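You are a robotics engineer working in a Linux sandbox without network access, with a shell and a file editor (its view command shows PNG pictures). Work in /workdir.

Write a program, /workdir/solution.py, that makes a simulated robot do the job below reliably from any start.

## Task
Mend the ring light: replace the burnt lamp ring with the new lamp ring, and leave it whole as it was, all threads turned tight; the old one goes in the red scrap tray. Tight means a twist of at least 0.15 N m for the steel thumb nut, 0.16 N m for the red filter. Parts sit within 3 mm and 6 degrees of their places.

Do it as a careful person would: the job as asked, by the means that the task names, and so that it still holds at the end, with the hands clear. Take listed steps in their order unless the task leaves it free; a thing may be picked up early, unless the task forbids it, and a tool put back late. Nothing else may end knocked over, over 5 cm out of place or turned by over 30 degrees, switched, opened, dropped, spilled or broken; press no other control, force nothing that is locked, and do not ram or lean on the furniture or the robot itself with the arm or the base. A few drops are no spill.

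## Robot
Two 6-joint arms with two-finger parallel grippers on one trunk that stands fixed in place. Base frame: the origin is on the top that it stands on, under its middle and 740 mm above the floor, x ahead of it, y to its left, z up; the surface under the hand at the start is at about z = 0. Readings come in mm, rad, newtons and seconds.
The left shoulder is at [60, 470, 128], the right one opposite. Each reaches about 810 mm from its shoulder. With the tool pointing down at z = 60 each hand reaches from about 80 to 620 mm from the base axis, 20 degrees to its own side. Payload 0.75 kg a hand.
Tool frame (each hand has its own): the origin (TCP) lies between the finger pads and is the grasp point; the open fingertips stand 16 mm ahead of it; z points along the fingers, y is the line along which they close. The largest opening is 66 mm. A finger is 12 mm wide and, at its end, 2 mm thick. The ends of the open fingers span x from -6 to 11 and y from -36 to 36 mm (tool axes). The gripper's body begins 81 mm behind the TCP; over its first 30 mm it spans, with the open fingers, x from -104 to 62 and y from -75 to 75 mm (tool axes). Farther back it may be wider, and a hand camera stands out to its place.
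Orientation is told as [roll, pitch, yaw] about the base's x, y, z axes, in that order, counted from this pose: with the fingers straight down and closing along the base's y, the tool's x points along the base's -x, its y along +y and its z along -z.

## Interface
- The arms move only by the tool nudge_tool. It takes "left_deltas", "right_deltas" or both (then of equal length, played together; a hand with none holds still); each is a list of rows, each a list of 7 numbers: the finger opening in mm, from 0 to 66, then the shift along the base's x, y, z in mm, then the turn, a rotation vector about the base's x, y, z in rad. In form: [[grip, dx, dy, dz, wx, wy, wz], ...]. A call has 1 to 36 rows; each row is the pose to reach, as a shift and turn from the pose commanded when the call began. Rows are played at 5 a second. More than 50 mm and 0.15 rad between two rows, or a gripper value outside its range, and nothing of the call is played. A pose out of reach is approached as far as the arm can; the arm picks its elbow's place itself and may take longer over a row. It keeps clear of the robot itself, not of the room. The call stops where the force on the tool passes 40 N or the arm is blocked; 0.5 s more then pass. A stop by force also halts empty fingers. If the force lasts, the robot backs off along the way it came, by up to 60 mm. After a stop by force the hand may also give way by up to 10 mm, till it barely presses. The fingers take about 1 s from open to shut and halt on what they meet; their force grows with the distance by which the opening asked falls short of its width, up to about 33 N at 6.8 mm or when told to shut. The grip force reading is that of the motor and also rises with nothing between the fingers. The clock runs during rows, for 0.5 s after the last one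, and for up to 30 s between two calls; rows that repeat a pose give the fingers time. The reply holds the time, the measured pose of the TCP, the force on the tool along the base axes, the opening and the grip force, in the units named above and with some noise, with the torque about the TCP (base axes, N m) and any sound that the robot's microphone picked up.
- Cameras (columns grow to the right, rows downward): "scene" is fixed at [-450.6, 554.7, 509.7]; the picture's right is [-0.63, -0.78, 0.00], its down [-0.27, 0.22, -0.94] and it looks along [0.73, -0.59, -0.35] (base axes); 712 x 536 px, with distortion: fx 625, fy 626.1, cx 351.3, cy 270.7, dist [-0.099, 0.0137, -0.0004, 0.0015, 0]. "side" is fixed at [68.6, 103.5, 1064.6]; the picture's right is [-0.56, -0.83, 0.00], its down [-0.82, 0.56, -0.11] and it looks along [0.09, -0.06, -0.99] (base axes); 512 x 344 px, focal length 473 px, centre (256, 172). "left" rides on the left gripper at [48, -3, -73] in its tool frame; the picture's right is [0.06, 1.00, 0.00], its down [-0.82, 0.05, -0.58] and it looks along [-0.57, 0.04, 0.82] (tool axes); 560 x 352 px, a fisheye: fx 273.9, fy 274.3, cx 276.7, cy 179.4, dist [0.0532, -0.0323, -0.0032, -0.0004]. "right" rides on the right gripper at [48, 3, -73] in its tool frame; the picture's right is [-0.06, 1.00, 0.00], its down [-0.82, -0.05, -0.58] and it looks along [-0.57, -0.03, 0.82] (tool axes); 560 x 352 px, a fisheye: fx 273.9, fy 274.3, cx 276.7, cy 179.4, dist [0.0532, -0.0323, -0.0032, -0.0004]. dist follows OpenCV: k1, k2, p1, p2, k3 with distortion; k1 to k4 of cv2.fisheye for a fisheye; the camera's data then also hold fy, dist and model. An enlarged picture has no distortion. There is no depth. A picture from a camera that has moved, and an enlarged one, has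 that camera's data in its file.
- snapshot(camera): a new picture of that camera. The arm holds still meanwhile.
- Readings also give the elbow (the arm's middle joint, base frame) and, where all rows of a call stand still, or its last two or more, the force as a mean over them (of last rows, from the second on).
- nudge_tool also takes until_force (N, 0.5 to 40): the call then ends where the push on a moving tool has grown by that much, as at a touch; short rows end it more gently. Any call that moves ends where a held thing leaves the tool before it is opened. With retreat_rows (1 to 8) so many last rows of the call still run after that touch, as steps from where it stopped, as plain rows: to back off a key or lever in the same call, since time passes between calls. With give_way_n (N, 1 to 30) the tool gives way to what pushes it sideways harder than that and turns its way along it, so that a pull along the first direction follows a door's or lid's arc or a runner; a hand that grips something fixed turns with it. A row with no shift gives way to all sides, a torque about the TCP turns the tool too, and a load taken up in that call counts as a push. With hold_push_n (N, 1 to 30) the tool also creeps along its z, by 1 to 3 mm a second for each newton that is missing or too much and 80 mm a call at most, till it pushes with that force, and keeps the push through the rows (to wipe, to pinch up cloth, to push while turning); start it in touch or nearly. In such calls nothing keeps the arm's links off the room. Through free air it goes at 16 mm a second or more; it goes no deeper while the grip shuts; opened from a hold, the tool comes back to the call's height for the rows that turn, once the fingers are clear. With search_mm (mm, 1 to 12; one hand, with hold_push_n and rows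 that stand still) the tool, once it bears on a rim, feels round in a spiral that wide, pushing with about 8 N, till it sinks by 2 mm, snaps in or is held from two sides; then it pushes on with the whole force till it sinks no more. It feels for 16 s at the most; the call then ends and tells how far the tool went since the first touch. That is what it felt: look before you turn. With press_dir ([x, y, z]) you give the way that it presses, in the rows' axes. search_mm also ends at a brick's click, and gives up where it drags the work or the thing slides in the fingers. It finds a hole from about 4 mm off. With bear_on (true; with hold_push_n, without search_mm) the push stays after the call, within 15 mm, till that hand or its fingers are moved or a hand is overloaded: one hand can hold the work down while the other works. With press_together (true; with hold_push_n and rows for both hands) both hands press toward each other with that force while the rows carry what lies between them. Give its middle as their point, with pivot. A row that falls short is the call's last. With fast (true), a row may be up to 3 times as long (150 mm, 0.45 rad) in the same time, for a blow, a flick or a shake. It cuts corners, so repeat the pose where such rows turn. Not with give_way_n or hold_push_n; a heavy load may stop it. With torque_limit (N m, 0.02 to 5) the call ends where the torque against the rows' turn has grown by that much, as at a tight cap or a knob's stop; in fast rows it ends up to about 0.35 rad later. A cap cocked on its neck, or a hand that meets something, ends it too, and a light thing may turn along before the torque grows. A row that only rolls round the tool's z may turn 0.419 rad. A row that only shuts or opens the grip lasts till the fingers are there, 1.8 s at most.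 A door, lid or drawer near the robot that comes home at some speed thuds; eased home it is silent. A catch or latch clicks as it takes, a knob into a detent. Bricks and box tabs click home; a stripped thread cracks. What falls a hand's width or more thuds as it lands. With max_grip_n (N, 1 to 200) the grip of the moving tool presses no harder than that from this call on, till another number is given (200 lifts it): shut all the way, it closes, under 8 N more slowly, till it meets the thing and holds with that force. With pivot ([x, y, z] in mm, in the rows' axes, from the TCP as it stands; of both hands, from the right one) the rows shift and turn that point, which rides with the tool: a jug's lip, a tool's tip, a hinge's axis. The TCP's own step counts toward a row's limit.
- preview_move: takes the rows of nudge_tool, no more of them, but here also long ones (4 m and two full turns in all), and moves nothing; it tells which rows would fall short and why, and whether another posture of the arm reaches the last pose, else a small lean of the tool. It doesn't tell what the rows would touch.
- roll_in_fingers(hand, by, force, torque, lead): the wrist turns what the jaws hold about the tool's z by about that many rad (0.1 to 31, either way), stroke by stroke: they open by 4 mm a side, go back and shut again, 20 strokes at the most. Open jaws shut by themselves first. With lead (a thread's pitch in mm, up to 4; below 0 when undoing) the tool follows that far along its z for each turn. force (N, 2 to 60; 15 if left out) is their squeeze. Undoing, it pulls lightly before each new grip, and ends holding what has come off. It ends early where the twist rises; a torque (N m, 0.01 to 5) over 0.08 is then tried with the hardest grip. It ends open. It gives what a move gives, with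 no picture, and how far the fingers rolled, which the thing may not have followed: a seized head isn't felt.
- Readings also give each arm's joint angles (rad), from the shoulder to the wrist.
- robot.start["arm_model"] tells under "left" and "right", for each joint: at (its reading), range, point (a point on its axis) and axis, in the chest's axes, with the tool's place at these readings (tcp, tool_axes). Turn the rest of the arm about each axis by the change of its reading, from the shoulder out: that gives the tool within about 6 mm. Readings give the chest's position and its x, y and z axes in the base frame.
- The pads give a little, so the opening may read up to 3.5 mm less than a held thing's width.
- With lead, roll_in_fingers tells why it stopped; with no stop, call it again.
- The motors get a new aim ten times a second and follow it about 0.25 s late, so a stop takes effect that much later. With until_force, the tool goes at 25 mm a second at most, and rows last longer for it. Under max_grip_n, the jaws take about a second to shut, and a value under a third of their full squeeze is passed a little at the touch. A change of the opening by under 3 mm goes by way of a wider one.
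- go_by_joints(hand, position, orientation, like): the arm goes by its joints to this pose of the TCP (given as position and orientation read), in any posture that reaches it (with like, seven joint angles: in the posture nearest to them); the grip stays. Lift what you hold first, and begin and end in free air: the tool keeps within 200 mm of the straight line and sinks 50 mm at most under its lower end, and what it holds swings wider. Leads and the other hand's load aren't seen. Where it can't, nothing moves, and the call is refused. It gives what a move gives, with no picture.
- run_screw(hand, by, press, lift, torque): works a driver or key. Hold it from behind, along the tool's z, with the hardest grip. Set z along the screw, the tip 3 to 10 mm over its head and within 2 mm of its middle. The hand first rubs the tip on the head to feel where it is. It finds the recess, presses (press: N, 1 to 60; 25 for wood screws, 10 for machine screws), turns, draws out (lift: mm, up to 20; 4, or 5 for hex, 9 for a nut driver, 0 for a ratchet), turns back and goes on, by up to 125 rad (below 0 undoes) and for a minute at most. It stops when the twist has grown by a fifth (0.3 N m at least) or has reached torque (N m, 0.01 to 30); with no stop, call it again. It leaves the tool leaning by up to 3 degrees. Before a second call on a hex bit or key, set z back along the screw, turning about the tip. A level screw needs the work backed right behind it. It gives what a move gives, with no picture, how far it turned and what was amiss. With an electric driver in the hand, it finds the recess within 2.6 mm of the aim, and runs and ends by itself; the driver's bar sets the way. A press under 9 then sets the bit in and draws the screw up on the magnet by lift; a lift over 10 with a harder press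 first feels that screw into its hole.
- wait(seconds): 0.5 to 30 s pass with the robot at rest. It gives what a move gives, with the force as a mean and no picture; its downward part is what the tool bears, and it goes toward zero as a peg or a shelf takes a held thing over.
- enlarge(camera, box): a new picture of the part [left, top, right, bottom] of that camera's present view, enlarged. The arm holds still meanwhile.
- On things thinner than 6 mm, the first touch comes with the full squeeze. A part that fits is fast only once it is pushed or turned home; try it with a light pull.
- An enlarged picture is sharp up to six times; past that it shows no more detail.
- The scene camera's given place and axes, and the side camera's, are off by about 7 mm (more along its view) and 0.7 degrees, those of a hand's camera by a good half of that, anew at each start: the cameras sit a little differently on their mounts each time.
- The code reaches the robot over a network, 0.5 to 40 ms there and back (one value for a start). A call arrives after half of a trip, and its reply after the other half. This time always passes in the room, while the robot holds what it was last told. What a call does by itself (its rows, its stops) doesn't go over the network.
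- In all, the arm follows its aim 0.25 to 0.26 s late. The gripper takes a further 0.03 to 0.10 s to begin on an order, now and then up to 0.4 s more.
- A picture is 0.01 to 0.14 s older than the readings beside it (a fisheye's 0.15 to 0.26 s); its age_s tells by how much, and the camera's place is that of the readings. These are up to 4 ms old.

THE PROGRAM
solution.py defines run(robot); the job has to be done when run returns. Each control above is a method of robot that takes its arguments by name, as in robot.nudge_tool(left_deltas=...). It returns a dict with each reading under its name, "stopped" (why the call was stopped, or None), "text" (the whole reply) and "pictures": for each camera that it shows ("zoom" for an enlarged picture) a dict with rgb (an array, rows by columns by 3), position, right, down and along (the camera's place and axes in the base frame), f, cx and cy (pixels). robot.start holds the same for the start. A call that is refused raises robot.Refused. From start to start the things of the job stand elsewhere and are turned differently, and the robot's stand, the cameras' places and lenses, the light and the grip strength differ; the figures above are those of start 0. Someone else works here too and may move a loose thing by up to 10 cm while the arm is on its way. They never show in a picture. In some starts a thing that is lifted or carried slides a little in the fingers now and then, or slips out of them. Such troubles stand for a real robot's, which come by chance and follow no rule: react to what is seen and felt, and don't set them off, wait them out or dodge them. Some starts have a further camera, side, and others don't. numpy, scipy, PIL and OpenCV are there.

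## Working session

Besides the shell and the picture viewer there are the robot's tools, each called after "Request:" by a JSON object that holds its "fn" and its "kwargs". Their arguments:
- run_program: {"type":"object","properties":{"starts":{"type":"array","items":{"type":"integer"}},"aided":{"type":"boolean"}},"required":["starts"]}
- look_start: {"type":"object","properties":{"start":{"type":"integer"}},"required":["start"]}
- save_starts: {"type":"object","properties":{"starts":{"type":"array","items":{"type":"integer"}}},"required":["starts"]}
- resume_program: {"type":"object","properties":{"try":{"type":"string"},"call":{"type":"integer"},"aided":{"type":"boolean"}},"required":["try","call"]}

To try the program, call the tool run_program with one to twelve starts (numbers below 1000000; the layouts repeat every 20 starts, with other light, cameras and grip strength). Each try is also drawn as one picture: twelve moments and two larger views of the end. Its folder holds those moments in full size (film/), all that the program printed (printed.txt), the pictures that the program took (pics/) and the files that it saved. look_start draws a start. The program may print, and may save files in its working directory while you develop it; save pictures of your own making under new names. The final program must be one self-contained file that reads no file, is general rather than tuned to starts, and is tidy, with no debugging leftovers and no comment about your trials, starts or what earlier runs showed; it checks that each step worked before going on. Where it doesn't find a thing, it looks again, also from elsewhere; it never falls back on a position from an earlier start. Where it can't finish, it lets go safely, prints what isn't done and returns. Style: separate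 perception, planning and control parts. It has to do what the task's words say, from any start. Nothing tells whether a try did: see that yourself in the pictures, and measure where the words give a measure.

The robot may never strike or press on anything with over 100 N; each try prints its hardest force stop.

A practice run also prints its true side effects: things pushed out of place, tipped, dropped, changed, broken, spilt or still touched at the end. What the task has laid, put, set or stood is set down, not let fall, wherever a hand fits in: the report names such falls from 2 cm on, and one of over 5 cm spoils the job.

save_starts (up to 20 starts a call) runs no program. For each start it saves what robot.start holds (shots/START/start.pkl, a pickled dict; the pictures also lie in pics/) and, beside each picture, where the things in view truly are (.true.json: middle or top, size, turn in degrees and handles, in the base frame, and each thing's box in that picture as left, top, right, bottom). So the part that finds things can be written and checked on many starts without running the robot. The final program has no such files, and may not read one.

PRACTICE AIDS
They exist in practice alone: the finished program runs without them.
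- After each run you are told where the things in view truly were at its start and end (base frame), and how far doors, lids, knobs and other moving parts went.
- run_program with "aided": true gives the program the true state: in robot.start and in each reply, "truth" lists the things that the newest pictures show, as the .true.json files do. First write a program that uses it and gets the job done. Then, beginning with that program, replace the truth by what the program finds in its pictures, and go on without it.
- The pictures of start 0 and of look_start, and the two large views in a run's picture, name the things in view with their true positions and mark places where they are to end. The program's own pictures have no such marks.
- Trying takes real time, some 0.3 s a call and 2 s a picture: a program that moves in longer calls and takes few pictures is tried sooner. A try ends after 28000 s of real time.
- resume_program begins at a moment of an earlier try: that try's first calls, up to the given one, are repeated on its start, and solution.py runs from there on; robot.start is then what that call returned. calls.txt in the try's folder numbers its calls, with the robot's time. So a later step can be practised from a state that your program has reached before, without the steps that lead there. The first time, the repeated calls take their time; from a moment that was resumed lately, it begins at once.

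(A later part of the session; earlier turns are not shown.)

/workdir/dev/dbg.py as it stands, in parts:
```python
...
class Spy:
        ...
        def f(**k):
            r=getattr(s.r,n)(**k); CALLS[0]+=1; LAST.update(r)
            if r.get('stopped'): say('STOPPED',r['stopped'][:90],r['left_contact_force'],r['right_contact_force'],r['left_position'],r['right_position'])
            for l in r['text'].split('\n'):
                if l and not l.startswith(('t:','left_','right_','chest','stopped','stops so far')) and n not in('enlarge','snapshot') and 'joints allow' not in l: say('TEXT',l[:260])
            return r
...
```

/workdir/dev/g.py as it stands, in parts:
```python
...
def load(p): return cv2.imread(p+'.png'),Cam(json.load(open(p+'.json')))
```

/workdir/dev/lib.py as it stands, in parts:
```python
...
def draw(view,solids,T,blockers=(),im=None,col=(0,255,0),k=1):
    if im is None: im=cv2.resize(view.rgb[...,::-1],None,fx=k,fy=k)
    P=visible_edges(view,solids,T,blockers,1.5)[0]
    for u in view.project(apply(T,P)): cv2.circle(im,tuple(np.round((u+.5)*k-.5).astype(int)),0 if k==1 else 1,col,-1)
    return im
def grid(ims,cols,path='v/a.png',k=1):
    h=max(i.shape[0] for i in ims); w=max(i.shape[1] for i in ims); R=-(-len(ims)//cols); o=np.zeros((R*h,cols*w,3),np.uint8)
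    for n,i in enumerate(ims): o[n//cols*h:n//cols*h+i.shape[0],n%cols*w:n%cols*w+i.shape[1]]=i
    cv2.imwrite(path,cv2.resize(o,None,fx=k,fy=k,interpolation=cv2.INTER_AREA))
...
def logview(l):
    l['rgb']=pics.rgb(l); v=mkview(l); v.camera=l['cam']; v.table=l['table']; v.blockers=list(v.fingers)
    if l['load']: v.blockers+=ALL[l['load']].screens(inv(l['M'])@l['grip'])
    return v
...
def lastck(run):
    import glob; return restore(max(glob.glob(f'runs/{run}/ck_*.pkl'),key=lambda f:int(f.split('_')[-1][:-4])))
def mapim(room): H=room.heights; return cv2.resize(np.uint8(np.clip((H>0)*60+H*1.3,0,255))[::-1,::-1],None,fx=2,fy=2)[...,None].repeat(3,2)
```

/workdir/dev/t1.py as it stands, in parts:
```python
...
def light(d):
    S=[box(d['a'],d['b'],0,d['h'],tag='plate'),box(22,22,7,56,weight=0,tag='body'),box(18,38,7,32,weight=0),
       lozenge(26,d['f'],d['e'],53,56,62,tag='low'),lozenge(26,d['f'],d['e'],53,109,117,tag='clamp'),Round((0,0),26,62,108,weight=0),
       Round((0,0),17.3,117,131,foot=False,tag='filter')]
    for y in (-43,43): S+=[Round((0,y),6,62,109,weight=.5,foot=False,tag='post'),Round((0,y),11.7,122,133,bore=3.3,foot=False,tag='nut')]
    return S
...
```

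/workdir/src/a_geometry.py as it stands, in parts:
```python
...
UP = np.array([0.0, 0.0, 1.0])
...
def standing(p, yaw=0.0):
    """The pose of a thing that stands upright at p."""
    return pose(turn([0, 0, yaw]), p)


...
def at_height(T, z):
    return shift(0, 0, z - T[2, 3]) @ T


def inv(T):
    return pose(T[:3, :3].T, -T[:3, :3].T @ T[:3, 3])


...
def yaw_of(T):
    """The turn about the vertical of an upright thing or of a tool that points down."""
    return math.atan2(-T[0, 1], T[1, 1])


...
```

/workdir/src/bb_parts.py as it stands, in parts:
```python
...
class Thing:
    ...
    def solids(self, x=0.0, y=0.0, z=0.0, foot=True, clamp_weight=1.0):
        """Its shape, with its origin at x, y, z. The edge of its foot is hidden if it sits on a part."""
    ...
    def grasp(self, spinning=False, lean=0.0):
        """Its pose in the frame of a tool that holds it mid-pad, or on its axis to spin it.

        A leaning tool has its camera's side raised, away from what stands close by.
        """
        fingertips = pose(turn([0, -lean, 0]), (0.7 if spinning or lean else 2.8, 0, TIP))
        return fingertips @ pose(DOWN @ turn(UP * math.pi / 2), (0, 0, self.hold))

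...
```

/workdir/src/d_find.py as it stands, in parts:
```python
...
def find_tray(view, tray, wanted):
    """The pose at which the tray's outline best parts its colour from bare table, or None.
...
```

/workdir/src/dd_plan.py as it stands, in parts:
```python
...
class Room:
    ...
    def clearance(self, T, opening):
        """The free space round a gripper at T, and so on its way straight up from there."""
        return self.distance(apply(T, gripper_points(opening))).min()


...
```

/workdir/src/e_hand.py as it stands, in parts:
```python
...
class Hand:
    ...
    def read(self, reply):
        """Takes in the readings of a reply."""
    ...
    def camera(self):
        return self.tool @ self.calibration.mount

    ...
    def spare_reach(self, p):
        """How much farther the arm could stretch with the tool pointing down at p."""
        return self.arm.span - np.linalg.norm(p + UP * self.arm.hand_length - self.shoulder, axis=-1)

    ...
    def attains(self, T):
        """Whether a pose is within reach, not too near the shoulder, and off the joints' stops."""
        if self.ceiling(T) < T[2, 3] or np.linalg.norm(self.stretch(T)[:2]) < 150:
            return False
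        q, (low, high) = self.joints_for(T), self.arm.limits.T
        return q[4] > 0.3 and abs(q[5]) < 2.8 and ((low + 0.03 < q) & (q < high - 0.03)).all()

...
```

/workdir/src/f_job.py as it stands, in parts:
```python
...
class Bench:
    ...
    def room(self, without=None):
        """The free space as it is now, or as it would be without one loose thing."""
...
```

Request:
{"fn": "run_program", "kwargs": {"starts": [93,130,131,132,133,134,135,136,137,138,139,143], "aided": true}}

```text
start 93: the program ran to its end; ended at 1313 s after 794 calls; force stops 0; side effects: none; picture: runs/032_start93/film.png
truly, at the start (base frame, mm): lamp ring middle [360.0, -178.0, 7.0], turned -91.0 degrees; reflector ring middle [260.0, -20.0, 82.0], turned -90.0 degrees; diffuser ring middle [260.0, -20.0, 93.0], turned -90.0 degrees; polariser ring middle [260.0, -20.0, 103.0], turned -90.0 degrees; lamp clamp middle [260.0, -20.0, 113.0], turned -90.0 degrees; steel thumb nut middle [260.0, 23.0, 125.0], turned -90.0 degrees; steel thumb nut middle [260.0, -63.0, 125.0], turned -90.0 degrees; red filter middle [260.0, -20.0, 124.0], turned -90.0 degrees; burnt lamp ring middle [260.0, -20.0, 69.0], turned -90.0 degrees; red scrap tray top [216.0, -227.0, 4.0], turned -99.0 degrees; scrap tray middle [216.0, -227.0, 14.0], turned -99.0 degrees; notebook middle [550.0, 440.0, 7.0], turned -82.0 degrees; ring light leaflet middle [533.0, -23.0, 133.0], turned -96.0 degrees
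truly, at the end (base frame, mm): lamp ring middle [260.0, -19.0, 69.0], turned -101.0 degrees; reflector ring middle [260.0, -19.0, 82.0], turned -90.0 degrees; diffuser ring middle [261.0, -19.0, 93.0], turned -60.0 degrees; polariser ring middle [261.0, -19.0, 103.0], turned -90.0 degrees; lamp clamp middle [260.0, -19.0, 113.0], turned -90.0 degrees; steel thumb nut middle [260.0, 23.0, 125.0], turned 164.0 degrees; steel thumb nut middle [260.0, -63.0, 125.0], turned 175.0 degrees; red filter middle [260.0, -20.0, 124.0], turned -45.0 degrees; burnt lamp ring middle [216.0, -224.0, 11.0], turned -41.0 degrees; red scrap tray top [216.0, -227.0, 4.0], turned -99.0 degrees; scrap tray middle [216.0, -227.0, 14.0], turned -99.0 degrees; notebook middle [550.0, 440.0, 7.0], turned -82.0 degrees; pen pot middle [600.0, -520.0, 49.0], turned -90.0 degrees
The ring light is mended.

start 130: the program ran to its end; ended at 1569 s after 1004 calls; force stops 0; side effects: none; picture: runs/032_start130/film.png
truly, at the start (base frame, mm): lamp ring middle [81.0, -75.0, 7.0], turned -164.0 degrees; reflector ring middle [210.0, 80.0, 82.0], turned -90.0 degrees; diffuser ring middle [210.0, 80.0, 93.0], turned -90.0 degrees; polariser ring middle [210.0, 80.0, 103.0], turned -90.0 degrees; lamp clamp middle [210.0, 80.0, 113.0], turned -90.0 degrees; steel thumb nut middle [210.0, 123.0, 125.0], turned -90.0 degrees; steel thumb nut middle [210.0, 37.0, 125.0], turned -90.0 degrees; red filter middle [210.0, 80.0, 124.0], turned -90.0 degrees; burnt lamp ring middle [210.0, 80.0, 69.0], turned -90.0 degrees; red scrap tray top [246.0, -56.0, 4.0], turned -66.0 degrees; ring light leaflet middle [483.0, 190.0, 133.0], turned -84.0 degrees; scrap tray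 middle [246.0, -56.0, 14.0], turned -66.0 degrees
truly, at the end (base frame, mm): lamp ring middle [211.0, 80.0, 69.0], turned 146.0 degrees; reflector ring middle [210.0, 80.0, 82.0], turned -90.0 degrees; diffuser ring middle [210.0, 79.0, 93.0], turned -39.0 degrees; polariser ring middle [211.0, 80.0, 103.0], turned -170.0 degrees; lamp clamp middle [210.0, 79.0, 113.0], turned -90.0 degrees; steel thumb nut middle [210.0, 123.0, 125.0], turned 153.0 degrees; steel thumb nut middle [210.0, 37.0, 125.0], turned -164.0 degrees; red filter middle [210.0, 80.0, 124.0], turned -55.0 degrees; burnt lamp ring middle [246.0, -57.0, 11.0], turned 27.0 degrees; red scrap tray top [246.0, -56.0, 4.0], turned -66.0 degrees; pen pot middle [550.0, -420.0, 49.0], turned -90.0 degrees; notebook middle [500.0, 540.0, 7.0], turned -82.0 degrees; ring light leaflet middle [483.0, 190.0, 133.0], turned -84.0 degrees; steel parts dish middle [520.0, -690.0, 21.0], turned -90.0 degrees; scrap tray middle [246.0, -56.0, 14.0], turned -66.0 degrees
Amiss: stopped in row 1 (left hand): the held thing left the tool; the commanded pose is now the measured one.
Amiss: stopped in row 15 (left hand): the held thing left the tool; the commanded pose is now the measured one.
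Amiss: stopped in row 2 (left hand): the held thing left the tool; the commanded pose is now the measured one.
The ring light is mended.

start 131: the program ran to its end; ended at 1318 s after 826 calls; force stops 0; side effects: none; picture: runs/032_start131/film.png
truly, at the start (base frame, mm): lamp ring middle [200.0, -213.0, 7.0], turned -46.0 degrees; reflector ring middle [360.0, 80.0, 82.0], turned -90.0 degrees; diffuser ring middle [360.0, 80.0, 93.0], turned -90.0 degrees; polariser ring middle [360.0, 80.0, 103.0], turned -90.0 degrees; lamp clamp middle [360.0, 80.0, 113.0], turned -90.0 degrees; steel thumb nut middle [360.0, 123.0, 125.0], turned -90.0 degrees; steel thumb nut middle [360.0, 37.0, 125.0], turned -90.0 degrees; red filter middle [360.0, 80.0, 124.0], turned -90.0 degrees; burnt lamp ring middle [360.0, 80.0, 69.0], turned -90.0 degrees; red scrap tray top [247.0, 74.0, 4.0], turned 7.0 degrees; scrap tray middle [247.0, 74.0, 14.0], turned 7.0 degrees; ring light leaflet middle [607.0, 148.0, 133.0], turned -89.0 degrees
truly, at the end (base frame, mm): lamp ring middle [359.0, 80.0, 69.0], turned -47.0 degrees; reflector ring middle [359.0, 80.0, 82.0], turned -69.0 degrees; diffuser ring middle [360.0, 79.0, 93.0], turned -101.0 degrees; polariser ring middle [361.0, 80.0, 103.0], turned -90.0 degrees; lamp clamp middle [360.0, 79.0, 113.0], turned -90.0 degrees; steel thumb nut middle [360.0, 123.0, 125.0], turned 154.0 degrees; steel thumb nut middle [360.0, 37.0, 125.0], turned 160.0 degrees; red filter middle [360.0, 80.0, 124.0], turned -59.0 degrees; burnt lamp ring middle [246.0, 74.0, 11.0], turned -88.0 degrees; red scrap tray top [247.0, 74.0, 4.0], turned 7.0 degrees; scrap tray middle [247.0, 74.0, 14.0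], turned 7.0 degrees
The ring light is mended.

start 132: the program ran to its end; ended at 1323 s after 789 calls; force stops 0; side effects: none; picture: runs/032_start132/film.png
truly, at the start (base frame, mm): lamp ring middle [297.0, -68.0, 7.0], turned 87.0 degrees; reflector ring middle [260.0, 80.0, 82.0], turned -90.0 degrees; diffuser ring middle [260.0, 80.0, 93.0], turned -90.0 degrees; polariser ring middle [260.0, 80.0, 103.0], turned -90.0 degrees; lamp clamp middle [260.0, 80.0, 113.0], turned -90.0 degrees; steel thumb nut middle [260.0, 123.0, 125.0], turned -90.0 degrees; steel thumb nut middle [260.0, 37.0, 125.0], turned -90.0 degrees; red filter middle [260.0, 80.0, 124.0], turned -90.0 degrees; burnt lamp ring middle [260.0, 80.0, 69.0], turned -90.0 degrees; red scrap tray top [230.0, -220.0, 4.0], turned -90.0 degrees; scrap tray middle [230.0, -220.0, 14.0], turned -90.0 degrees; ring light leaflet middle [529.0, 113.0, 133.0], turned -87.0 degrees
truly, at the end (base frame, mm): lamp ring middle [261.0, 80.0, 69.0], turned -33.0 degrees; reflector ring middle [260.0, 79.0, 82.0], turned -90.0 degrees; diffuser ring middle [260.0, 79.0, 93.0], turned -90.0 degrees; polariser ring middle [260.0, 80.0, 103.0], turned -89.0 degrees; lamp clamp middle [260.0, 79.0, 113.0], turned -90.0 degrees; steel thumb nut middle [260.0, 123.0, 125.0], turned -162.0 degrees; steel thumb nut middle [260.0, 37.0, 125.0], turned 170.0 degrees; red filter middle [260.0, 80.0, 124.0], turned -73.0 degrees; burnt lamp ring middle [229.0, -220.0, 11.0], turned 31.0 degrees; red scrap tray top [230.0, -220.0, 4.0], turned -90.0 degrees; scrap tray middle [230.0, -220.0, 14.0], turned -90.0 degrees; pen pot middle [600.0, -420.0, 49.0], turned -90.0 degrees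; notebook middle [550.0, 540.0, 7.0], turned -82.0 degrees
The ring light is mended.

start 133: the program ran to its end; ended at 1335 s after 817 calls; force stops 0; side effects: none; picture: runs/032_start133/film.png
truly, at the start (base frame, mm): lamp ring middle [360.0, -178.0, 7.0], turned -91.0 degrees; reflector ring middle [260.0, -20.0, 82.0], turned -90.0 degrees; diffuser ring middle [260.0, -20.0, 93.0], turned -90.0 degrees; polariser ring middle [260.0, -20.0, 103.0], turned -90.0 degrees; lamp clamp middle [260.0, -20.0, 113.0], turned -90.0 degrees; steel thumb nut middle [260.0, 23.0, 125.0], turned -90.0 degrees; steel thumb nut middle [260.0, -63.0, 125.0], turned -90.0 degrees; red filter middle [260.0, -20.0, 124.0], turned -90.0 degrees; burnt lamp ring middle [260.0, -20.0, 69.0], turned -90.0 degrees; red scrap tray top [216.0, -227.0, 4.0], turned -99.0 degrees; scrap tray middle [216.0, -227.0, 14.0], turned -99.0 degrees; notebook middle [550.0, 440.0, 7.0], turned -82.0 degrees; ring light leaflet middle [533.0, -23.0, 133.0], turned -96.0 degrees; pen pot middle [600.0, -520.0, 49.0], turned -90.0 degrees
truly, at the end (base frame, mm): lamp ring middle [260.0, -19.0, 69.0], turned -91.0 degrees; reflector ring middle [260.0, -19.0, 82.0], turned -91.0 degrees; diffuser ring middle [260.0, -19.0, 93.0], turned -91.0 degrees; polariser ring middle [260.0, -19.0, 103.0], turned -80.0 degrees; lamp clamp middle [261.0, -19.0, 113.0], turned -90.0 degrees; steel thumb nut middle [260.0, 23.0, 125.0], turned 145.0 degrees; steel thumb nut middle [260.0, -63.0, 125.0], turned -97.0 degrees; red filter middle [260.0, -20.0, 124.0], turned -42.0 degrees; burnt lamp ring middle [215.0, -225.0, 11.0], turned -40.0 degrees; red scrap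 tray top [216.0, -227.0, 4.0], turned -99.0 degrees; scrap tray middle [216.0, -227.0, 14.0], turned -99.0 degrees; notebook middle [550.0, 440.0, 7.0], turned -82.0 degrees; pen pot middle [600.0, -520.0, 49.0], turned -90.0 degrees
The ring light is mended.

start 134: the program ran to its end; ended at 1318 s after 807 calls; force stops 0; side effects: none; picture: runs/032_start134/film.png
truly, at the start (base frame, mm): lamp ring middle [89.0, -94.0, 7.0], turned 161.0 degrees; reflector ring middle [310.0, 80.0, 82.0], turned -90.0 degrees; diffuser ring middle [310.0, 80.0, 93.0], turned -90.0 degrees; polariser ring middle [310.0, 80.0, 103.0], turned -90.0 degrees; lamp clamp middle [310.0, 80.0, 113.0], turned -90.0 degrees; steel thumb nut middle [310.0, 123.0, 125.0], turned -90.0 degrees; steel thumb nut middle [310.0, 37.0, 125.0], turned -90.0 degrees; red filter middle [310.0, 80.0, 124.0], turned -90.0 degrees; burnt lamp ring middle [310.0, 80.0, 69.0], turned -90.0 degrees; red scrap tray top [362.0, -64.0, 4.0], turned 21.0 degrees; scrap tray middle [362.0, -64.0, 14.0], turned 21.0 degrees; ring light leaflet middle [583.0, -12.0, 133.0], turned -85.0 degrees
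truly, at the end (base frame, mm): lamp ring middle [310.0, 79.0, 69.0], turned 131.0 degrees; reflector ring middle [310.0, 79.0, 82.0], turned -101.0 degrees; diffuser ring middle [310.0, 79.0, 93.0], turned -90.0 degrees; polariser ring middle [310.0, 79.0, 103.0], turned 60.0 degrees; lamp clamp middle [311.0, 79.0, 113.0], turned -90.0 degrees; steel thumb nut middle [310.0, 123.0, 125.0], turned -162.0 degrees; steel thumb nut middle [310.0, 37.0, 125.0], turned 175.0 degrees; red filter middle [310.0, 80.0, 124.0], turned -80.0 degrees; burnt lamp ring middle [361.0, -64.0, 11.0], turned -100.0 degrees; red scrap tray top [362.0, -64.0, 4.0], turned 21.0 degrees; pen pot middle [650.0, -420.0, 49.0], turned -90.0 degrees; notebook middle [600.0, 540.0, 7.0], turned -82.0 degrees
The ring light is mended.

start 135: the program ran to its end; ended at 1352 s after 793 calls; force stops 0; side effects: none; picture: runs/032_start135/film.png
truly, at the start (base frame, mm): lamp ring middle [74.0, 140.0, 7.0], turned -66.0 degrees; reflector ring middle [210.0, 30.0, 82.0], turned -90.0 degrees; diffuser ring middle [210.0, 30.0, 93.0], turned -90.0 degrees; polariser ring middle [210.0, 30.0, 103.0], turned -90.0 degrees; lamp clamp middle [210.0, 30.0, 113.0], turned -90.0 degrees; steel thumb nut middle [210.0, 73.0, 125.0], turned -90.0 degrees; steel thumb nut middle [210.0, -13.0, 125.0], turned -90.0 degrees; red filter middle [210.0, 30.0, 124.0], turned -90.0 degrees; burnt lamp ring middle [210.0, 30.0, 69.0], turned -90.0 degrees; red scrap tray top [180.0, -270.0, 4.0], turned -90.0 degrees; ring light leaflet middle [400.0, -35.0, 133.0], turned -87.0 degrees; scrap tray middle [180.0, -270.0, 14.0], turned -90.0 degrees
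truly, at the end (base frame, mm): lamp ring middle [210.0, 29.0, 69.0], turned -96.0 degrees; reflector ring middle [210.0, 29.0, 82.0], turned -90.0 degrees; diffuser ring middle [211.0, 30.0, 93.0], turned 90.0 degrees; polariser ring middle [210.0, 30.0, 103.0], turned -91.0 degrees; lamp clamp middle [209.0, 29.0, 113.0], turned 90.0 degrees; steel thumb nut middle [210.0, 73.0, 125.0], turned 10.0 degrees; steel thumb nut middle [210.0, -13.0, 125.0], turned 148.0 degrees; red filter middle [210.0, 30.0, 124.0], turned -56.0 degrees; burnt lamp ring middle [180.0, -271.0, 11.0], turned 30.0 degrees; red scrap tray top [180.0, -270.0, 4.0], turned -90.0 degrees; scrap tray middle [180.0, -270.0, 14.0], turned -90.0 degrees; pen pot middle [550.0, -470.0, 49.0], turned -90.0 degrees; ring light leaflet middle [368.0, -114.0, 133.0], turned -85.0 degrees; notebook middle [500.0, 490.0, 7.0], turned -82.0 degrees
The ring light is mended.

start 136: the program ran to its end; ended at 1335 s after 787 calls; force stops 0; side effects: none; picture: runs/032_start136/film.png
truly, at the start (base frame, mm): lamp ring middle [212.0, -101.0, 7.0], turned 22.0 degrees; reflector ring middle [260.0, 30.0, 82.0], turned -90.0 degrees; diffuser ring middle [260.0, 30.0, 93.0], turned -90.0 degrees; polariser ring middle [260.0, 30.0, 103.0], turned -90.0 degrees; lamp clamp middle [260.0, 30.0, 113.0], turned -90.0 degrees; steel thumb nut middle [260.0, 73.0, 125.0], turned -90.0 degrees; steel thumb nut middle [260.0, -13.0, 125.0], turned -90.0 degrees; red filter middle [260.0, 30.0, 124.0], turned -90.0 degrees; burnt lamp ring middle [260.0, 30.0, 69.0], turned -90.0 degrees; red scrap tray top [230.0, -270.0, 4.0], turned -90.0 degrees; ring light leaflet middle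 [465.0, 46.0, 133.0], turned -81.0 degrees; scrap tray middle [230.0, -270.0, 14.0], turned -90.0 degrees; pen pot middle [600.0, -470.0, 49.0], turned -90.0 degrees
truly, at the end (base frame, mm): lamp ring middle [261.0, 30.0, 69.0], turned -87.0 degrees; reflector ring middle [260.0, 30.0, 82.0], turned -90.0 degrees; diffuser ring middle [261.0, 30.0, 93.0], turned -100.0 degrees; polariser ring middle [261.0, 30.0, 103.0], turned -89.0 degrees; lamp clamp middle [261.0, 30.0, 113.0], turned -90.0 degrees; steel thumb nut middle [260.0, 73.0, 125.0], turned 167.0 degrees; steel thumb nut middle [260.0, -13.0, 125.0], turned -154.0 degrees; red filter middle [260.0, 30.0, 124.0], turned -53.0 degrees; burnt lamp ring middle [231.0, -268.0, 11.0], turned -30.0 degrees; red scrap tray top [230.0, -270.0, 4.0], turned -90.0 degrees; scrap tray middle [230.0, -270.0, 14.0], turned -90.0 degrees; notebook middle [550.0, 490.0, 7.0], turned -82.0 degrees; pen pot middle [600.0, -470.0, 49.0], turned -90.0 degrees
The ring light is mended.

start 137: the program ran to its end; ended at 1387 s after 838 calls; force stops 0; side effects: none; picture: runs/032_start137/film.png
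truly, at the start (base frame, mm): lamp ring middle [142.0, -128.0, 7.0], turned -123.0 degrees; reflector ring middle [260.0, 80.0, 82.0], turned -90.0 degrees; diffuser ring middle [260.0, 80.0, 93.0], turned -90.0 degrees; polariser ring middle [260.0, 80.0, 103.0], turned -90.0 degrees; lamp clamp middle [260.0, 80.0, 113.0], turned -90.0 degrees; steel thumb nut middle [260.0, 123.0, 125.0], turned -90.0 degrees; steel thumb nut middle [260.0, 37.0, 125.0], turned -90.0 degrees; red filter middle [260.0, 80.0, 124.0], turned -90.0 degrees; burnt lamp ring middle [260.0, 80.0, 69.0], turned -90.0 degrees; red scrap tray top [275.0, -80.0, 4.0], turned -85.0 degrees; scrap tray middle [275.0, -80.0, 14.0], turned -85.0 degrees; ring light leaflet middle [525.0, 3.0, 133.0], turned -89.0 degrees
truly, at the end (base frame, mm): lamp ring middle [260.0, 79.0, 69.0], turned 66.0 degrees; reflector ring middle [261.0, 80.0, 82.0], turned -91.0 degrees; diffuser ring middle [259.0, 80.0, 93.0], turned -80.0 degrees; polariser ring middle [260.0, 80.0, 103.0], turned -89.0 degrees; lamp clamp middle [260.0, 79.0, 113.0], turned -90.0 degrees; steel thumb nut middle [260.0, 123.0, 125.0], turned 173.0 degrees; steel thumb nut middle [260.0, 37.0, 125.0], turned 169.0 degrees; red filter middle [260.0, 80.0, 124.0], turned -81.0 degrees; burnt lamp ring middle [274.0, -79.0, 11.0], turned 62.0 degrees; red scrap tray top [275.0, -80.0, 4.0], turned -85.0 degrees; pen pot middle [600.0, -420.0, 49.0], turned -90.0 degrees; notebook middle [550.0, 540.0, 7.0], turned -82.0 degrees; scrap tray middle [275.0, -80.0, 14.0], turned -85.0 degrees
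Amiss: the fingers missed the burnt lamp ring.
Amiss: the right hand does not get to [101.  81.  62.].
The ring light is mended.

start 138: the program ran to its end; ended at 624 s after 354 calls; force stops 0; side effects: none; picture: runs/032_start138/film.png
truly, at the start (base frame, mm): lamp ring middle [107.0, 174.0, 7.0], turned 108.0 degrees; reflector ring middle [210.0, 80.0, 82.0], turned -90.0 degrees; diffuser ring middle [210.0, 80.0, 93.0], turned -90.0 degrees; polariser ring middle [210.0, 80.0, 103.0], turned -90.0 degrees; lamp clamp middle [210.0, 80.0, 113.0], turned -90.0 degrees; steel thumb nut middle [210.0, 123.0, 125.0], turned -90.0 degrees; steel thumb nut middle [210.0, 37.0, 125.0], turned -90.0 degrees; red filter middle [210.0, 80.0, 124.0], turned -90.0 degrees; burnt lamp ring middle [210.0, 80.0, 69.0], turned -90.0 degrees; red scrap tray top [225.0, -35.0, 4.0], turned 7.0 degrees; ring light leaflet middle [442.0, 107.0, 133.0], turned -92.0 degrees; pen pot middle [550.0, -420.0, 49.0], turned -90.0 degrees; scrap tray middle [225.0, -35.0, 14.0], turned 7.0 degrees; notebook middle [500.0, 540.0, 7.0], turned -82.0 degrees; steel parts dish middle [520.0, -690.0, 21.0], turned -90.0 degrees
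truly, at the end (base frame, mm): lamp ring middle [107.0, 174.0, 7.0], turned 108.0 degrees; reflector ring middle [48.0, 230.0, 6.0], turned -29.0 degrees; diffuser ring middle [80.0, 90.0, 5.0], turned 49.0 degrees; polariser ring middle [111.0, -50.0, 5.0], turned -19.0 degrees; lamp clamp middle [127.0, 273.0, 4.0], turned -90.0 degrees; steel thumb nut middle [285.0, 294.0, 8.0], turned 17.0 degrees; steel thumb nut middle [208.0, 232.0, 8.0], turned 107.0 degrees; red filter middle [277.0, 224.0, 7.0], turned -46.0 degrees; burnt lamp ring middle [346.0, 386.0, 7.0], turned -101.0 degrees; red scrap tray top [225.0, -35.0, 4.0], turned 7.0 degrees; pen pot middle [550.0, -420.0, 49.0], turned -90.0 degrees; notebook middle [500.0, 540.0, 7.0], turned -82.0 degrees; ring light leaflet middle [442.0, 107.0, 133.0], turned -92.0 degrees; steel parts dish middle [520.0, -690.0, 21.0], turned -90.0 degrees
Amiss: there is no room for the hand in the tray.
Amiss: there is no room for the hand in the tray.
Amiss: there is no room for the hand in the tray.
Amiss: there is no room for the hand in the tray.
Amiss: there is no room for the hand in the tray.
Amiss: there is no room for the hand in the tray.
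Not done: put the burnt lamp ring in the tray; put on the new lamp ring; put on the reflector ring; put on the diffuser ring; put on the polariser ring; put on the lamp clamp; put on the left thumb nut; put on the right thumb nut; put on the red filter.

start 139: the program ran to its end; ended at 1260 s after 755 calls; force stops 0; side effects: none; picture: runs/032_start139/film.png
truly, at the start (base frame, mm): lamp ring middle [160.0, 207.0, 7.0], turned 43.0 degrees; reflector ring middle [210.0, 80.0, 82.0], turned -90.0 degrees; diffuser ring middle [210.0, 80.0, 93.0], turned -90.0 degrees; polariser ring middle [210.0, 80.0, 103.0], turned -90.0 degrees; lamp clamp middle [210.0, 80.0, 113.0], turned -90.0 degrees; steel thumb nut middle [210.0, 123.0, 125.0], turned -90.0 degrees; steel thumb nut middle [210.0, 37.0, 125.0], turned -90.0 degrees; red filter middle [210.0, 80.0, 124.0], turned -90.0 degrees; burnt lamp ring middle [210.0, 80.0, 69.0], turned -90.0 degrees; red scrap tray top [180.0, -220.0, 4.0], turned -90.0 degrees; ring light leaflet middle [422.0, 65.0, 133.0], turned -92.0 degrees; pen pot middle [550.0, -420.0, 49.0], turned -90.0 degrees; scrap tray middle [180.0, -220.0, 14.0], turned -90.0 degrees; steel parts dish middle [520.0, -690.0, 21.0], turned -90.0 degrees
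truly, at the end (base frame, mm): lamp ring middle [210.0, 79.0, 69.0], turned -127.0 degrees; reflector ring middle [210.0, 79.0, 82.0], turned -89.0 degrees; diffuser ring middle [211.0, 80.0, 93.0], turned -90.0 degrees; polariser ring middle [210.0, 79.0, 103.0], turned -99.0 degrees; lamp clamp middle [210.0, 79.0, 113.0], turned -90.0 degrees; steel thumb nut middle [210.0, 123.0, 125.0], turned 166.0 degrees; steel thumb nut middle [210.0, 37.0, 125.0], turned 167.0 degrees; red filter middle [210.0, 80.0, 124.0], turned 105.0 degrees; burnt lamp ring middle [181.0, -219.0, 11.0], turned 144.0 degrees; red scrap tray top [180.0, -220.0, 4.0], turned -90.0 degrees; scrap tray middle [180.0, -220.0, 14.0], turned -90.0 degrees; notebook middle [500.0, 540.0, 7.0], turned -82.0 degrees; pen pot middle [550.0, -420.0, 49.0], turned -90.0 degrees; steel parts dish middle [520.0, -690.0, 21.0], turned -90.0 degrees; ring light leaflet middle [422.0, 65.0, 133.0], turned -92.0 degrees
The ring light is mended.

start 143: the program ran to its end; ended at 1392 s after 839 calls; force stops 0; side effects: none; picture: runs/032_start143/film.png
truly, at the start (base frame, mm): lamp ring middle [153.0, -113.0, 7.0], turned -78.0 degrees; reflector ring middle [310.0, 30.0, 82.0], turned -90.0 degrees; diffuser ring middle [310.0, 30.0, 93.0], turned -90.0 degrees; polariser ring middle [310.0, 30.0, 103.0], turned -90.0 degrees; lamp clamp middle [310.0, 30.0, 113.0], turned -90.0 degrees; steel thumb nut middle [310.0, 73.0, 125.0], turned -90.0 degrees; steel thumb nut middle [310.0, -13.0, 125.0], turned -90.0 degrees; red filter middle [310.0, 30.0, 124.0], turned -90.0 degrees; burnt lamp ring middle [310.0, 30.0, 69.0], turned -90.0 degrees; red scrap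 tray top [280.0, -270.0, 4.0], turned -90.0 degrees; scrap tray middle [280.0, -270.0, 14.0], turned -90.0 degrees; ring light leaflet middle [573.0, -61.0, 133.0], turned -93.0 degrees
truly, at the end (base frame, mm): lamp ring middle [310.0, 29.0, 69.0], turned -78.0 degrees; reflector ring middle [310.0, 29.0, 82.0], turned -88.0 degrees; diffuser ring middle [310.0, 29.0, 93.0], turned -90.0 degrees; polariser ring middle [310.0, 29.0, 103.0], turned -101.0 degrees; lamp clamp middle [310.0, 31.0, 113.0], turned -90.0 degrees; steel thumb nut middle [310.0, 73.0, 125.0], turned 173.0 degrees; steel thumb nut middle [310.0, -13.0, 125.0], turned 173.0 degrees; red filter middle [310.0, 30.0, 124.0], turned -64.0 degrees; burnt lamp ring middle [282.0, -269.0, 11.0], turned -29.0 degrees; red scrap tray top [280.0, -270.0, 4.0], turned -90.0 degrees; scrap tray middle [280.0, -270.0, 14.0], turned -90.0 degrees; notebook middle [600.0, 490.0, 7.0], turned -82.0 degrees
The ring light is mended.
```

```bash
cd /workdir; grep -n -B12 -A6 -m1 "no room for" runs/032_start138/log.txt | cut -c1-170; grep -n "find scrap" runs/032_start138/log.txt | cut -c1-150 | head; cat > dev/t66.py <<'E'
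exec(open('/workdir/dev/lib.py').read())
L=pics.load('032_start135'); last=None
for l in L:
    t=[t for t in l['truth'] if 'leaflet' in t['name']]
    if t and t[0]['centre']!=last: last=t[0]['centre']; print(l['n'],last,l['side'],(l['cam']@inv(l['M']))[:3,3])
j=lastck('032_start138'); b=j.bench; part=b.parts[0]; room=b.room(); print(b.light[:3,3],b.tray.place[:3,3],np.degrees(yaw_of(b.tray.place)))
for h in j.hands:
    p=b.tray.place[:3,3]+UP*4; print(h.side,h.load and h.load.name,h.spare_reach(p+UP*86))
    print(' '.join('%d:%.0f%s'%(a,room.clearance(T,65.4),'' if h.attains(T) and h.attains(at_height(T,62)) else 'x') for a in range(0,360,10) for T in [standing(p,np.radians(a+90))@inv(h.grip if h.load else part.grasp())]))
cv2.imwrite('v/a.png',mapim(room))
E
python3 dev/t66.py; grep -n -B14 -A8 "missed the burnt" runs/032_start137/log.txt | cut -c1-170;  grep -n -B6 -A3 "does not get to" runs/032_start137/log.txt | cut -c1-170
```

```text
265- 302  548   lower_to [ 60. 230.   0.]/59 True
266- 302  548  > take_off burnt lamp ring
267- 302  548   > approach left burnt lamp ring -1.58
268- 304  554    travel left [220.7  73.2 160. ]/-91 [-0.3  0.6 -1.3] 
269- 306  555    sight 0.72 [-0.  -0.   0.1  0.7  0.6  0.4]
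270- 308  559    settle 0.9 True [ 0.1 -0.1 -0.1]
271- 309  559    sight 0.69 [-0.1  0.2 -0.  -0.2 -0.1  0.7]
272- 312  564    settle 0.9 True [ 0.2 -0.3  0.6]
273- 314  568   push [ 0.7 -1.9 -0.4] [219.7  76.  158.3] yaw -90 w 50.7 F [ 0.2  2.6 -1.8] tw 0.04
274- 315  568   grip [ 0.3 -0.2 -0.   0.1 -2.1 -1.1] w 50.7 at [219.7  76.9 137.2] [([210.0, 81.0, 145.0], -90.0, 0)]
275- 315  568   sight 0.76 [ 0.6  0.   0.1 -0.8  0.9 -1. ]
276- 315  568  > scrap burnt lamp ring
277: 315  568  ! scrap there is no room for the hand in the tray
278- 315  568  > clear_hands
279- 315  568  > scrap burnt lamp ring
280- 315  568  ! scrap there is no room for the hand in the tray
281- 315  568  > clear_hands
282- 315  568  > scrap burnt lamp ring
283- 315  568  ! scrap there is no room for the hand in the tray
13:  14   32   find scrap tray [230.5  -2.2   0. ]/6  [([225.0, -35.0, 14.0], 7.0, 0)]
5 [400.0, -35.0, 133.0] left [200.56 110.27 285.42]
303 [369.0, -107.0, 133.0] left [222.73  10.86 160.56]
451 [368.0, -114.0, 133.0] left [222.68  11.31 151.36]
[220.76  76.     0.  ] [230.5  -2.2   0. ] 6.115577687742236
left burnt lamp ring 83.72289207492656
0:-2 10:-2 20:-2 30:-2 40:-2 50:-2 60:-2 70:-2 80:-2 90:-2x 100:-2x 110:-2x 120:-2x 130:-2 140:-2 150:-2 160:-2 170:-2 180:-2 190:-2 200:-2 210:-2 220:-2 230:-2 240:-2 250:-2 260:-2 270:-2 280:-2 290:-2 300:-2 310:-2 320:2 330:-2 340:-2 350:-2
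right None 80.51668606705277
0:-2 10:-2 20:-2 30:-2 40:-2 50:-2 60:-2 70:-2 80:-2 90:-2 100:-2 110:-2 120:-2 130:-2 140:-2 150:-2 160:-2 170:-2 180:-2 190:-2 200:-2 210:-2 220:-2 230:-2 240:2x 250:-2x 260:-2x 270:-2 280:-2 290:-2 300:-2 310:-2 320:2 330:-2 340:-2 350:-2
304- 334  607     find burnt lamp ring [61.8  7.3  0. ]/0  [([63.0, 2.0, 7.0], 30.0, 0)]
305- 334  607    > pick_up right burnt lamp ring
306- 335  613     travel right [68.7  7.2 62. ]/-1 [3.4 0.6 0.9] lean 0.40
307- 337  614     find burnt lamp ring [60.5  6.8  0. ]/0  [([63.0, 2.0, 7.0], 30.0, 0)]
308- 339  616     TEXT right hand out of reach, approached as far as the arm can: row 1 (row 1: the arm would meet the robot's body; short by 4.0 mm and 0.017 rad)
309- 340  617     TEXT right hand out of reach, approached as far as the arm can: row 1 (row 1: the arm would meet the robot's body; short by 7.0 mm and 0.017 rad)
310- 341  618     TEXT right hand out of reach, approached as far as the arm can: row 1 (row 1: the arm would meet the robot's body; short by 6.0 mm and 0.017 rad)
311- 341  618     travel right [67.3  6.7 37. ]/-1 [-2.  -0.7 -0.2] lean 0.40
312- 342  618     find burnt lamp ring [60.8  7.1  0. ]/0  [([63.0, 2.0, 7.0], 30.0, 0)]
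313- 343  619     TEXT right hand out of reach, approached as far as the arm can: row 1 (row 1: the arm would meet the robot's body; short by 14.0 mm and 0.017 rad)
314- 344  620     TEXT right hand out of reach, approached as far as the arm can: row 1 (row 1: the arm would meet the robot's body; short by 21.0 mm and 0.035 rad)
315- 345  621     TEXT right hand out of reach, approached as far as the arm can: row 1 (row 1: the arm would meet the robot's body; short by 22.0 mm and 0.035 rad)
316- 345  621     settle 1.2 False [ -1.7  -0.2 -18.6]
317- 346  621     TEXT right hand out of reach, approached as far as the arm can: row 1 (row 1: the arm would meet the robot's body; short by 5.0 mm and 0.0 rad)
318: 347  623    ! pick_up the fingers missed the burnt lamp ring
319- 347  623  > clear_hands
320- 348  626   push [-1.5 -5.4  1.1] [ 70.8  12.5 168.9] yaw -1 w 65.5 F [ 0.1  1.4 -0.5] tw -0.00
321- 348  626  > scrap burnt lamp ring
322- 348  626   > fetch right burnt lamp ring
323- 348  626    > pick_up right burnt lamp ring
324- 349  629     travel right [67.7  7.  62. ]/-1 [ 2.1 -0.1  1.4] lean 0.40
325- 351  630     find burnt lamp ring [61.9  6.7  0. ]/0  [([63.0, 2.0, 7.0], 30.0, 0)]
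326- 352  632     travel right [70.5  6.6 37. ]/-1 [0.3 1.2 0.4] lean 0.52
377- 414  718     settle 1.2 True [ 0.   0.9 -0.3]
378- 416  721     push [-0.6 -2.8  0.5] [ 136.8 -119.1   54.8] yaw 89 w 49.9 F [ 1.5  3.4 -1.2] tw -0.00
379- 417  721     grip [-0.1 -0.   0.  -0.1 -0.9  0.1] w 49.9 at [ 136.9 -120.9   34.8] [([140.0, -125.0, 42.0], -123.0, 0)]
380- 417  721    > park right [right left]
381- 418  726     TEXT right hand out of reach, approached as far as the arm can: row 16 (row 16: the arm is stretched; short by 5.0 mm and 0.017 rad)
382- 419  727     travel right [134.7  83.  170. ]/39 [-4.6  0.3 -1.1] 
383: 425  734     ! travel the right hand does not get to [101.  81.  62.]
384- 425  734  > clear_hands
385- 426  737   push [ 6.1 -8.1 21.6] [ 96.   79.2 148.4] yaw 38 w 49.9 F [-0.5 -4.3 -0.1] tw -0.01
386- 426  737  > put_on new lamp ring
```

View /workdir/v/a.png

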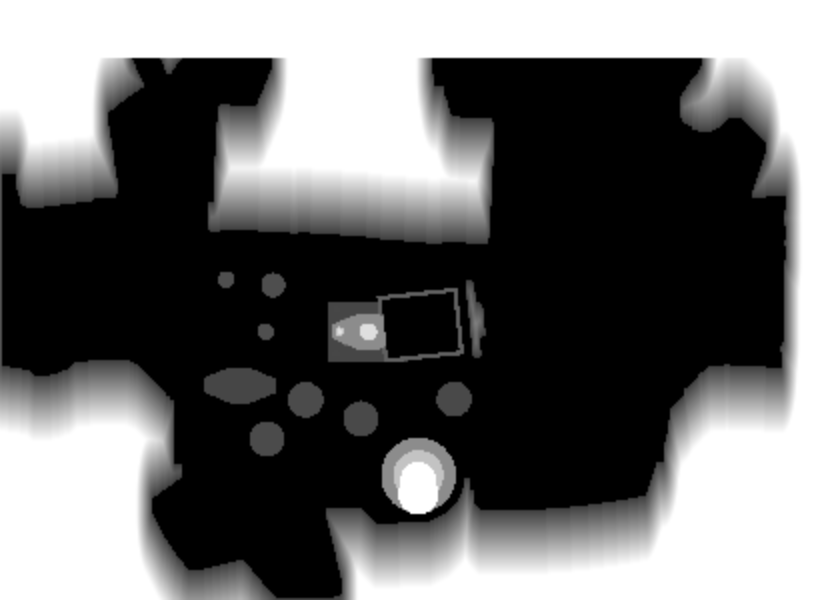

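```bash
cd /workdir; cat > dev/t67.py <<'E'
exec(open('/workdir/dev/lib.py').read())
L=pics.load('032_start138'); ims=[]; j=lastck('032_start138'); b=j.bench; tray=b.tray; tray.place=None
for l in L:
    if l['model'] and l['n']<45 and l['light'] is not None:
        v=logview(l); f=find_tray(v,tray,lambda p:True); print(l['n'],l['side'],v.camera[:3,3],None if f is None else f[:2,3])
        if l['n'] in(14,16): ims.append(draw(v,tray.solids(),inv(v.camera)@(f if f is not None else standing((235,-39,0),.1))))
ims+=[cv2.resize(cv2.imread(f),(560,352)) for f in sorted(__import__('glob').glob('runs/032_start135/film/*'))[4:8]]
grid(ims,2)
L=pics.load('032_start135')
print([l['n'] for l in L if 200<l['n']<460 and any('leaflet' in t['name'] for t in l['truth'])])
E
python3 dev/t67.py; grep -E "travel|> (take_off|put_on|scrap)" runs/032_start135/log.txt | awk '$1>150 && $1<460' | cut -c1-90
```

```text
6 left [185.9  161.39 301.2 ] [232.45 -34.66]
14 left [158.47 136.75 364.85] [230.5  -2.2]
16 left [241.   208.41 396.85] [233.93 -38.96]
18 left [ 49.09 218.56 394.59] [236.72 -39.13]
21 right [182.93 -36.81 299.89] [229.79 -40.69]
29 right [ 160.72 -137.21  366.76] [235.36 -37.91]
31 right [ 242.8  -210.81  398.18] [235.36 -36.28]
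33 right [  52.31 -217.99  398.19] [233.08 -35.06]
[222, 224, 226, 234, 237, 239, 243, 246, 248, 256, 259, 261, 265, 267, 269, 277, 280, 282, 286, 289, 291, 299, 303, 306, 310, 312, 314, 321, 324, 328, 332, 334, 336, 347, 351, 355, 359, 361, 363, 364, 371, 375, 377, 382, 384, 387, 390, 392, 397, 399, 409, 412, 415, 421, 423, 428, 430, 439, 442, 445, 449, 451, 456]
 155  311   travel right [ 210.6 -146.   170. ]/-173 [ 1.1 -2.3  0.3] 
 157  314   travel right [ 258.2 -140.1   62. ]/-173 [-0.5  0.8 -0.6] 
 167  325  > take_off left thumb nut
 171  345     travel left [224.   58.  165.8]/137 [1.8 0.8 1.4] 
 223  452   travel left [210.6 172.5 170. ]/177 [ 0.3 -0.1  0.6] 
 225  454   travel left [258.6 170.1  62. ]/177 [-1.6 -0.2 -0.1] 
 234  464  > take_off lamp clamp
 235  469    travel left [223.7  10.4 160. ]/-93 [0.5 0.7 1.7] 
 245  487   travel left [342.8 281.9 170. ]/87 [-1.2 -0.4 -0.4] 
 247  489   travel left [340.3 234.   62. ]/87 [-0.2  1.6 -0.2] 
 256  499  > take_off polariser ring
 257  509    travel left [223.7  10.4 160. ]/-93 [-1.4 -1.3  0.3] 
 266  521   travel left [247.4 199.  170. ]/-93 [0.5 1.1 1.3] 
 268  524   travel left [249.8 246.9  62. ]/-93 [-1.4 -0.2 -1.4] 
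 277  534  > take_off diffuser ring
 278  538    travel left [223.7  10.4 160. ]/-93 [1.  0.4 0. ] 
 288  558   travel left [442.4 270.5 170. ]/87 [ 0.1 -1.3 -0.1] 
 290  561   travel left [440.  222.6  62. ]/87 [-0.1  1.9  0.3] 
 299  571  > take_off reflector ring
 301  582    travel left [223.7  10.4 160. ]/-93 [ 1.  -0.5 -0.4] 
 311  596   travel left [117.3 169.3 170. ]/-93 [ 0.6 -1.2  1.3] 
 313  599   travel left [119.7 217.2  62. ]/-93 [-0.3  0.5 -0.4] 
 321  608  > take_off burnt lamp ring
 322  612    travel left [223.7  10.4 160. ]/-93 [-0.  -0.4  2.1] 
 332  624  > scrap burnt lamp ring
 333  629    travel left [159.7 -86.1 170. ]/-33 [ 1.2  0.6 -4.5] 
 335  632    travel left [120.5 -70.3  62. ]/-33 [0.7 0.2 1.9] 
 349  656     travel right [123.3 -73.5  62. ]/-23 [-3.1 -0.2  0.2] 
 354  662     travel right [121.7 -72.9  37. ]/-33 [-0.3  0.2  2.3] 
 360  672   travel right [ 182.  -294.4   96.9]/27 [-1.5  0.9 -0.6] 
 362  677   travel right [ 177.4 -282.8   96.9]/27 [ 1.6  1.2 -0.3] 
 371  687  > put_on new lamp ring
 373  696     travel left [ 96.2 129.2  62. ]/-63 [-2.5 -1.9 -1.7] 
 376  699     travel left [ 94.3 126.   37. ]/-63 [ 0.2 -0.9  1.5] 
 383  709    travel left [223.7  10.9 156.3]/-93 [0.2 1.5 1.1] 
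 409  736  > put_on reflector ring
 410  742     travel left [120.8 216.4  62. ]/-93 [-0.9 -0.5 -0.2] 
 414  746     travel left [121.7 216.4  37. ]/-93 [ 0.3  1.2 -0.3] 
 422  757    travel left [223.5   9.3 153.9]/-93 [ 0.3 -0.6  2.7] 
 439  776  > put_on diffuser ring
 440  781     travel left [441.1 217.7  62. ]/-93 [ 0.1  1.3 -0.1] 
 444  785     travel left [439.9 214.6  35. ]/-93 [ 0.1  0.9 -1.6] 
 450  794    travel left [223.9  11.1 153.9]/-93 [ 1.3 -0.2  2.5] 
```

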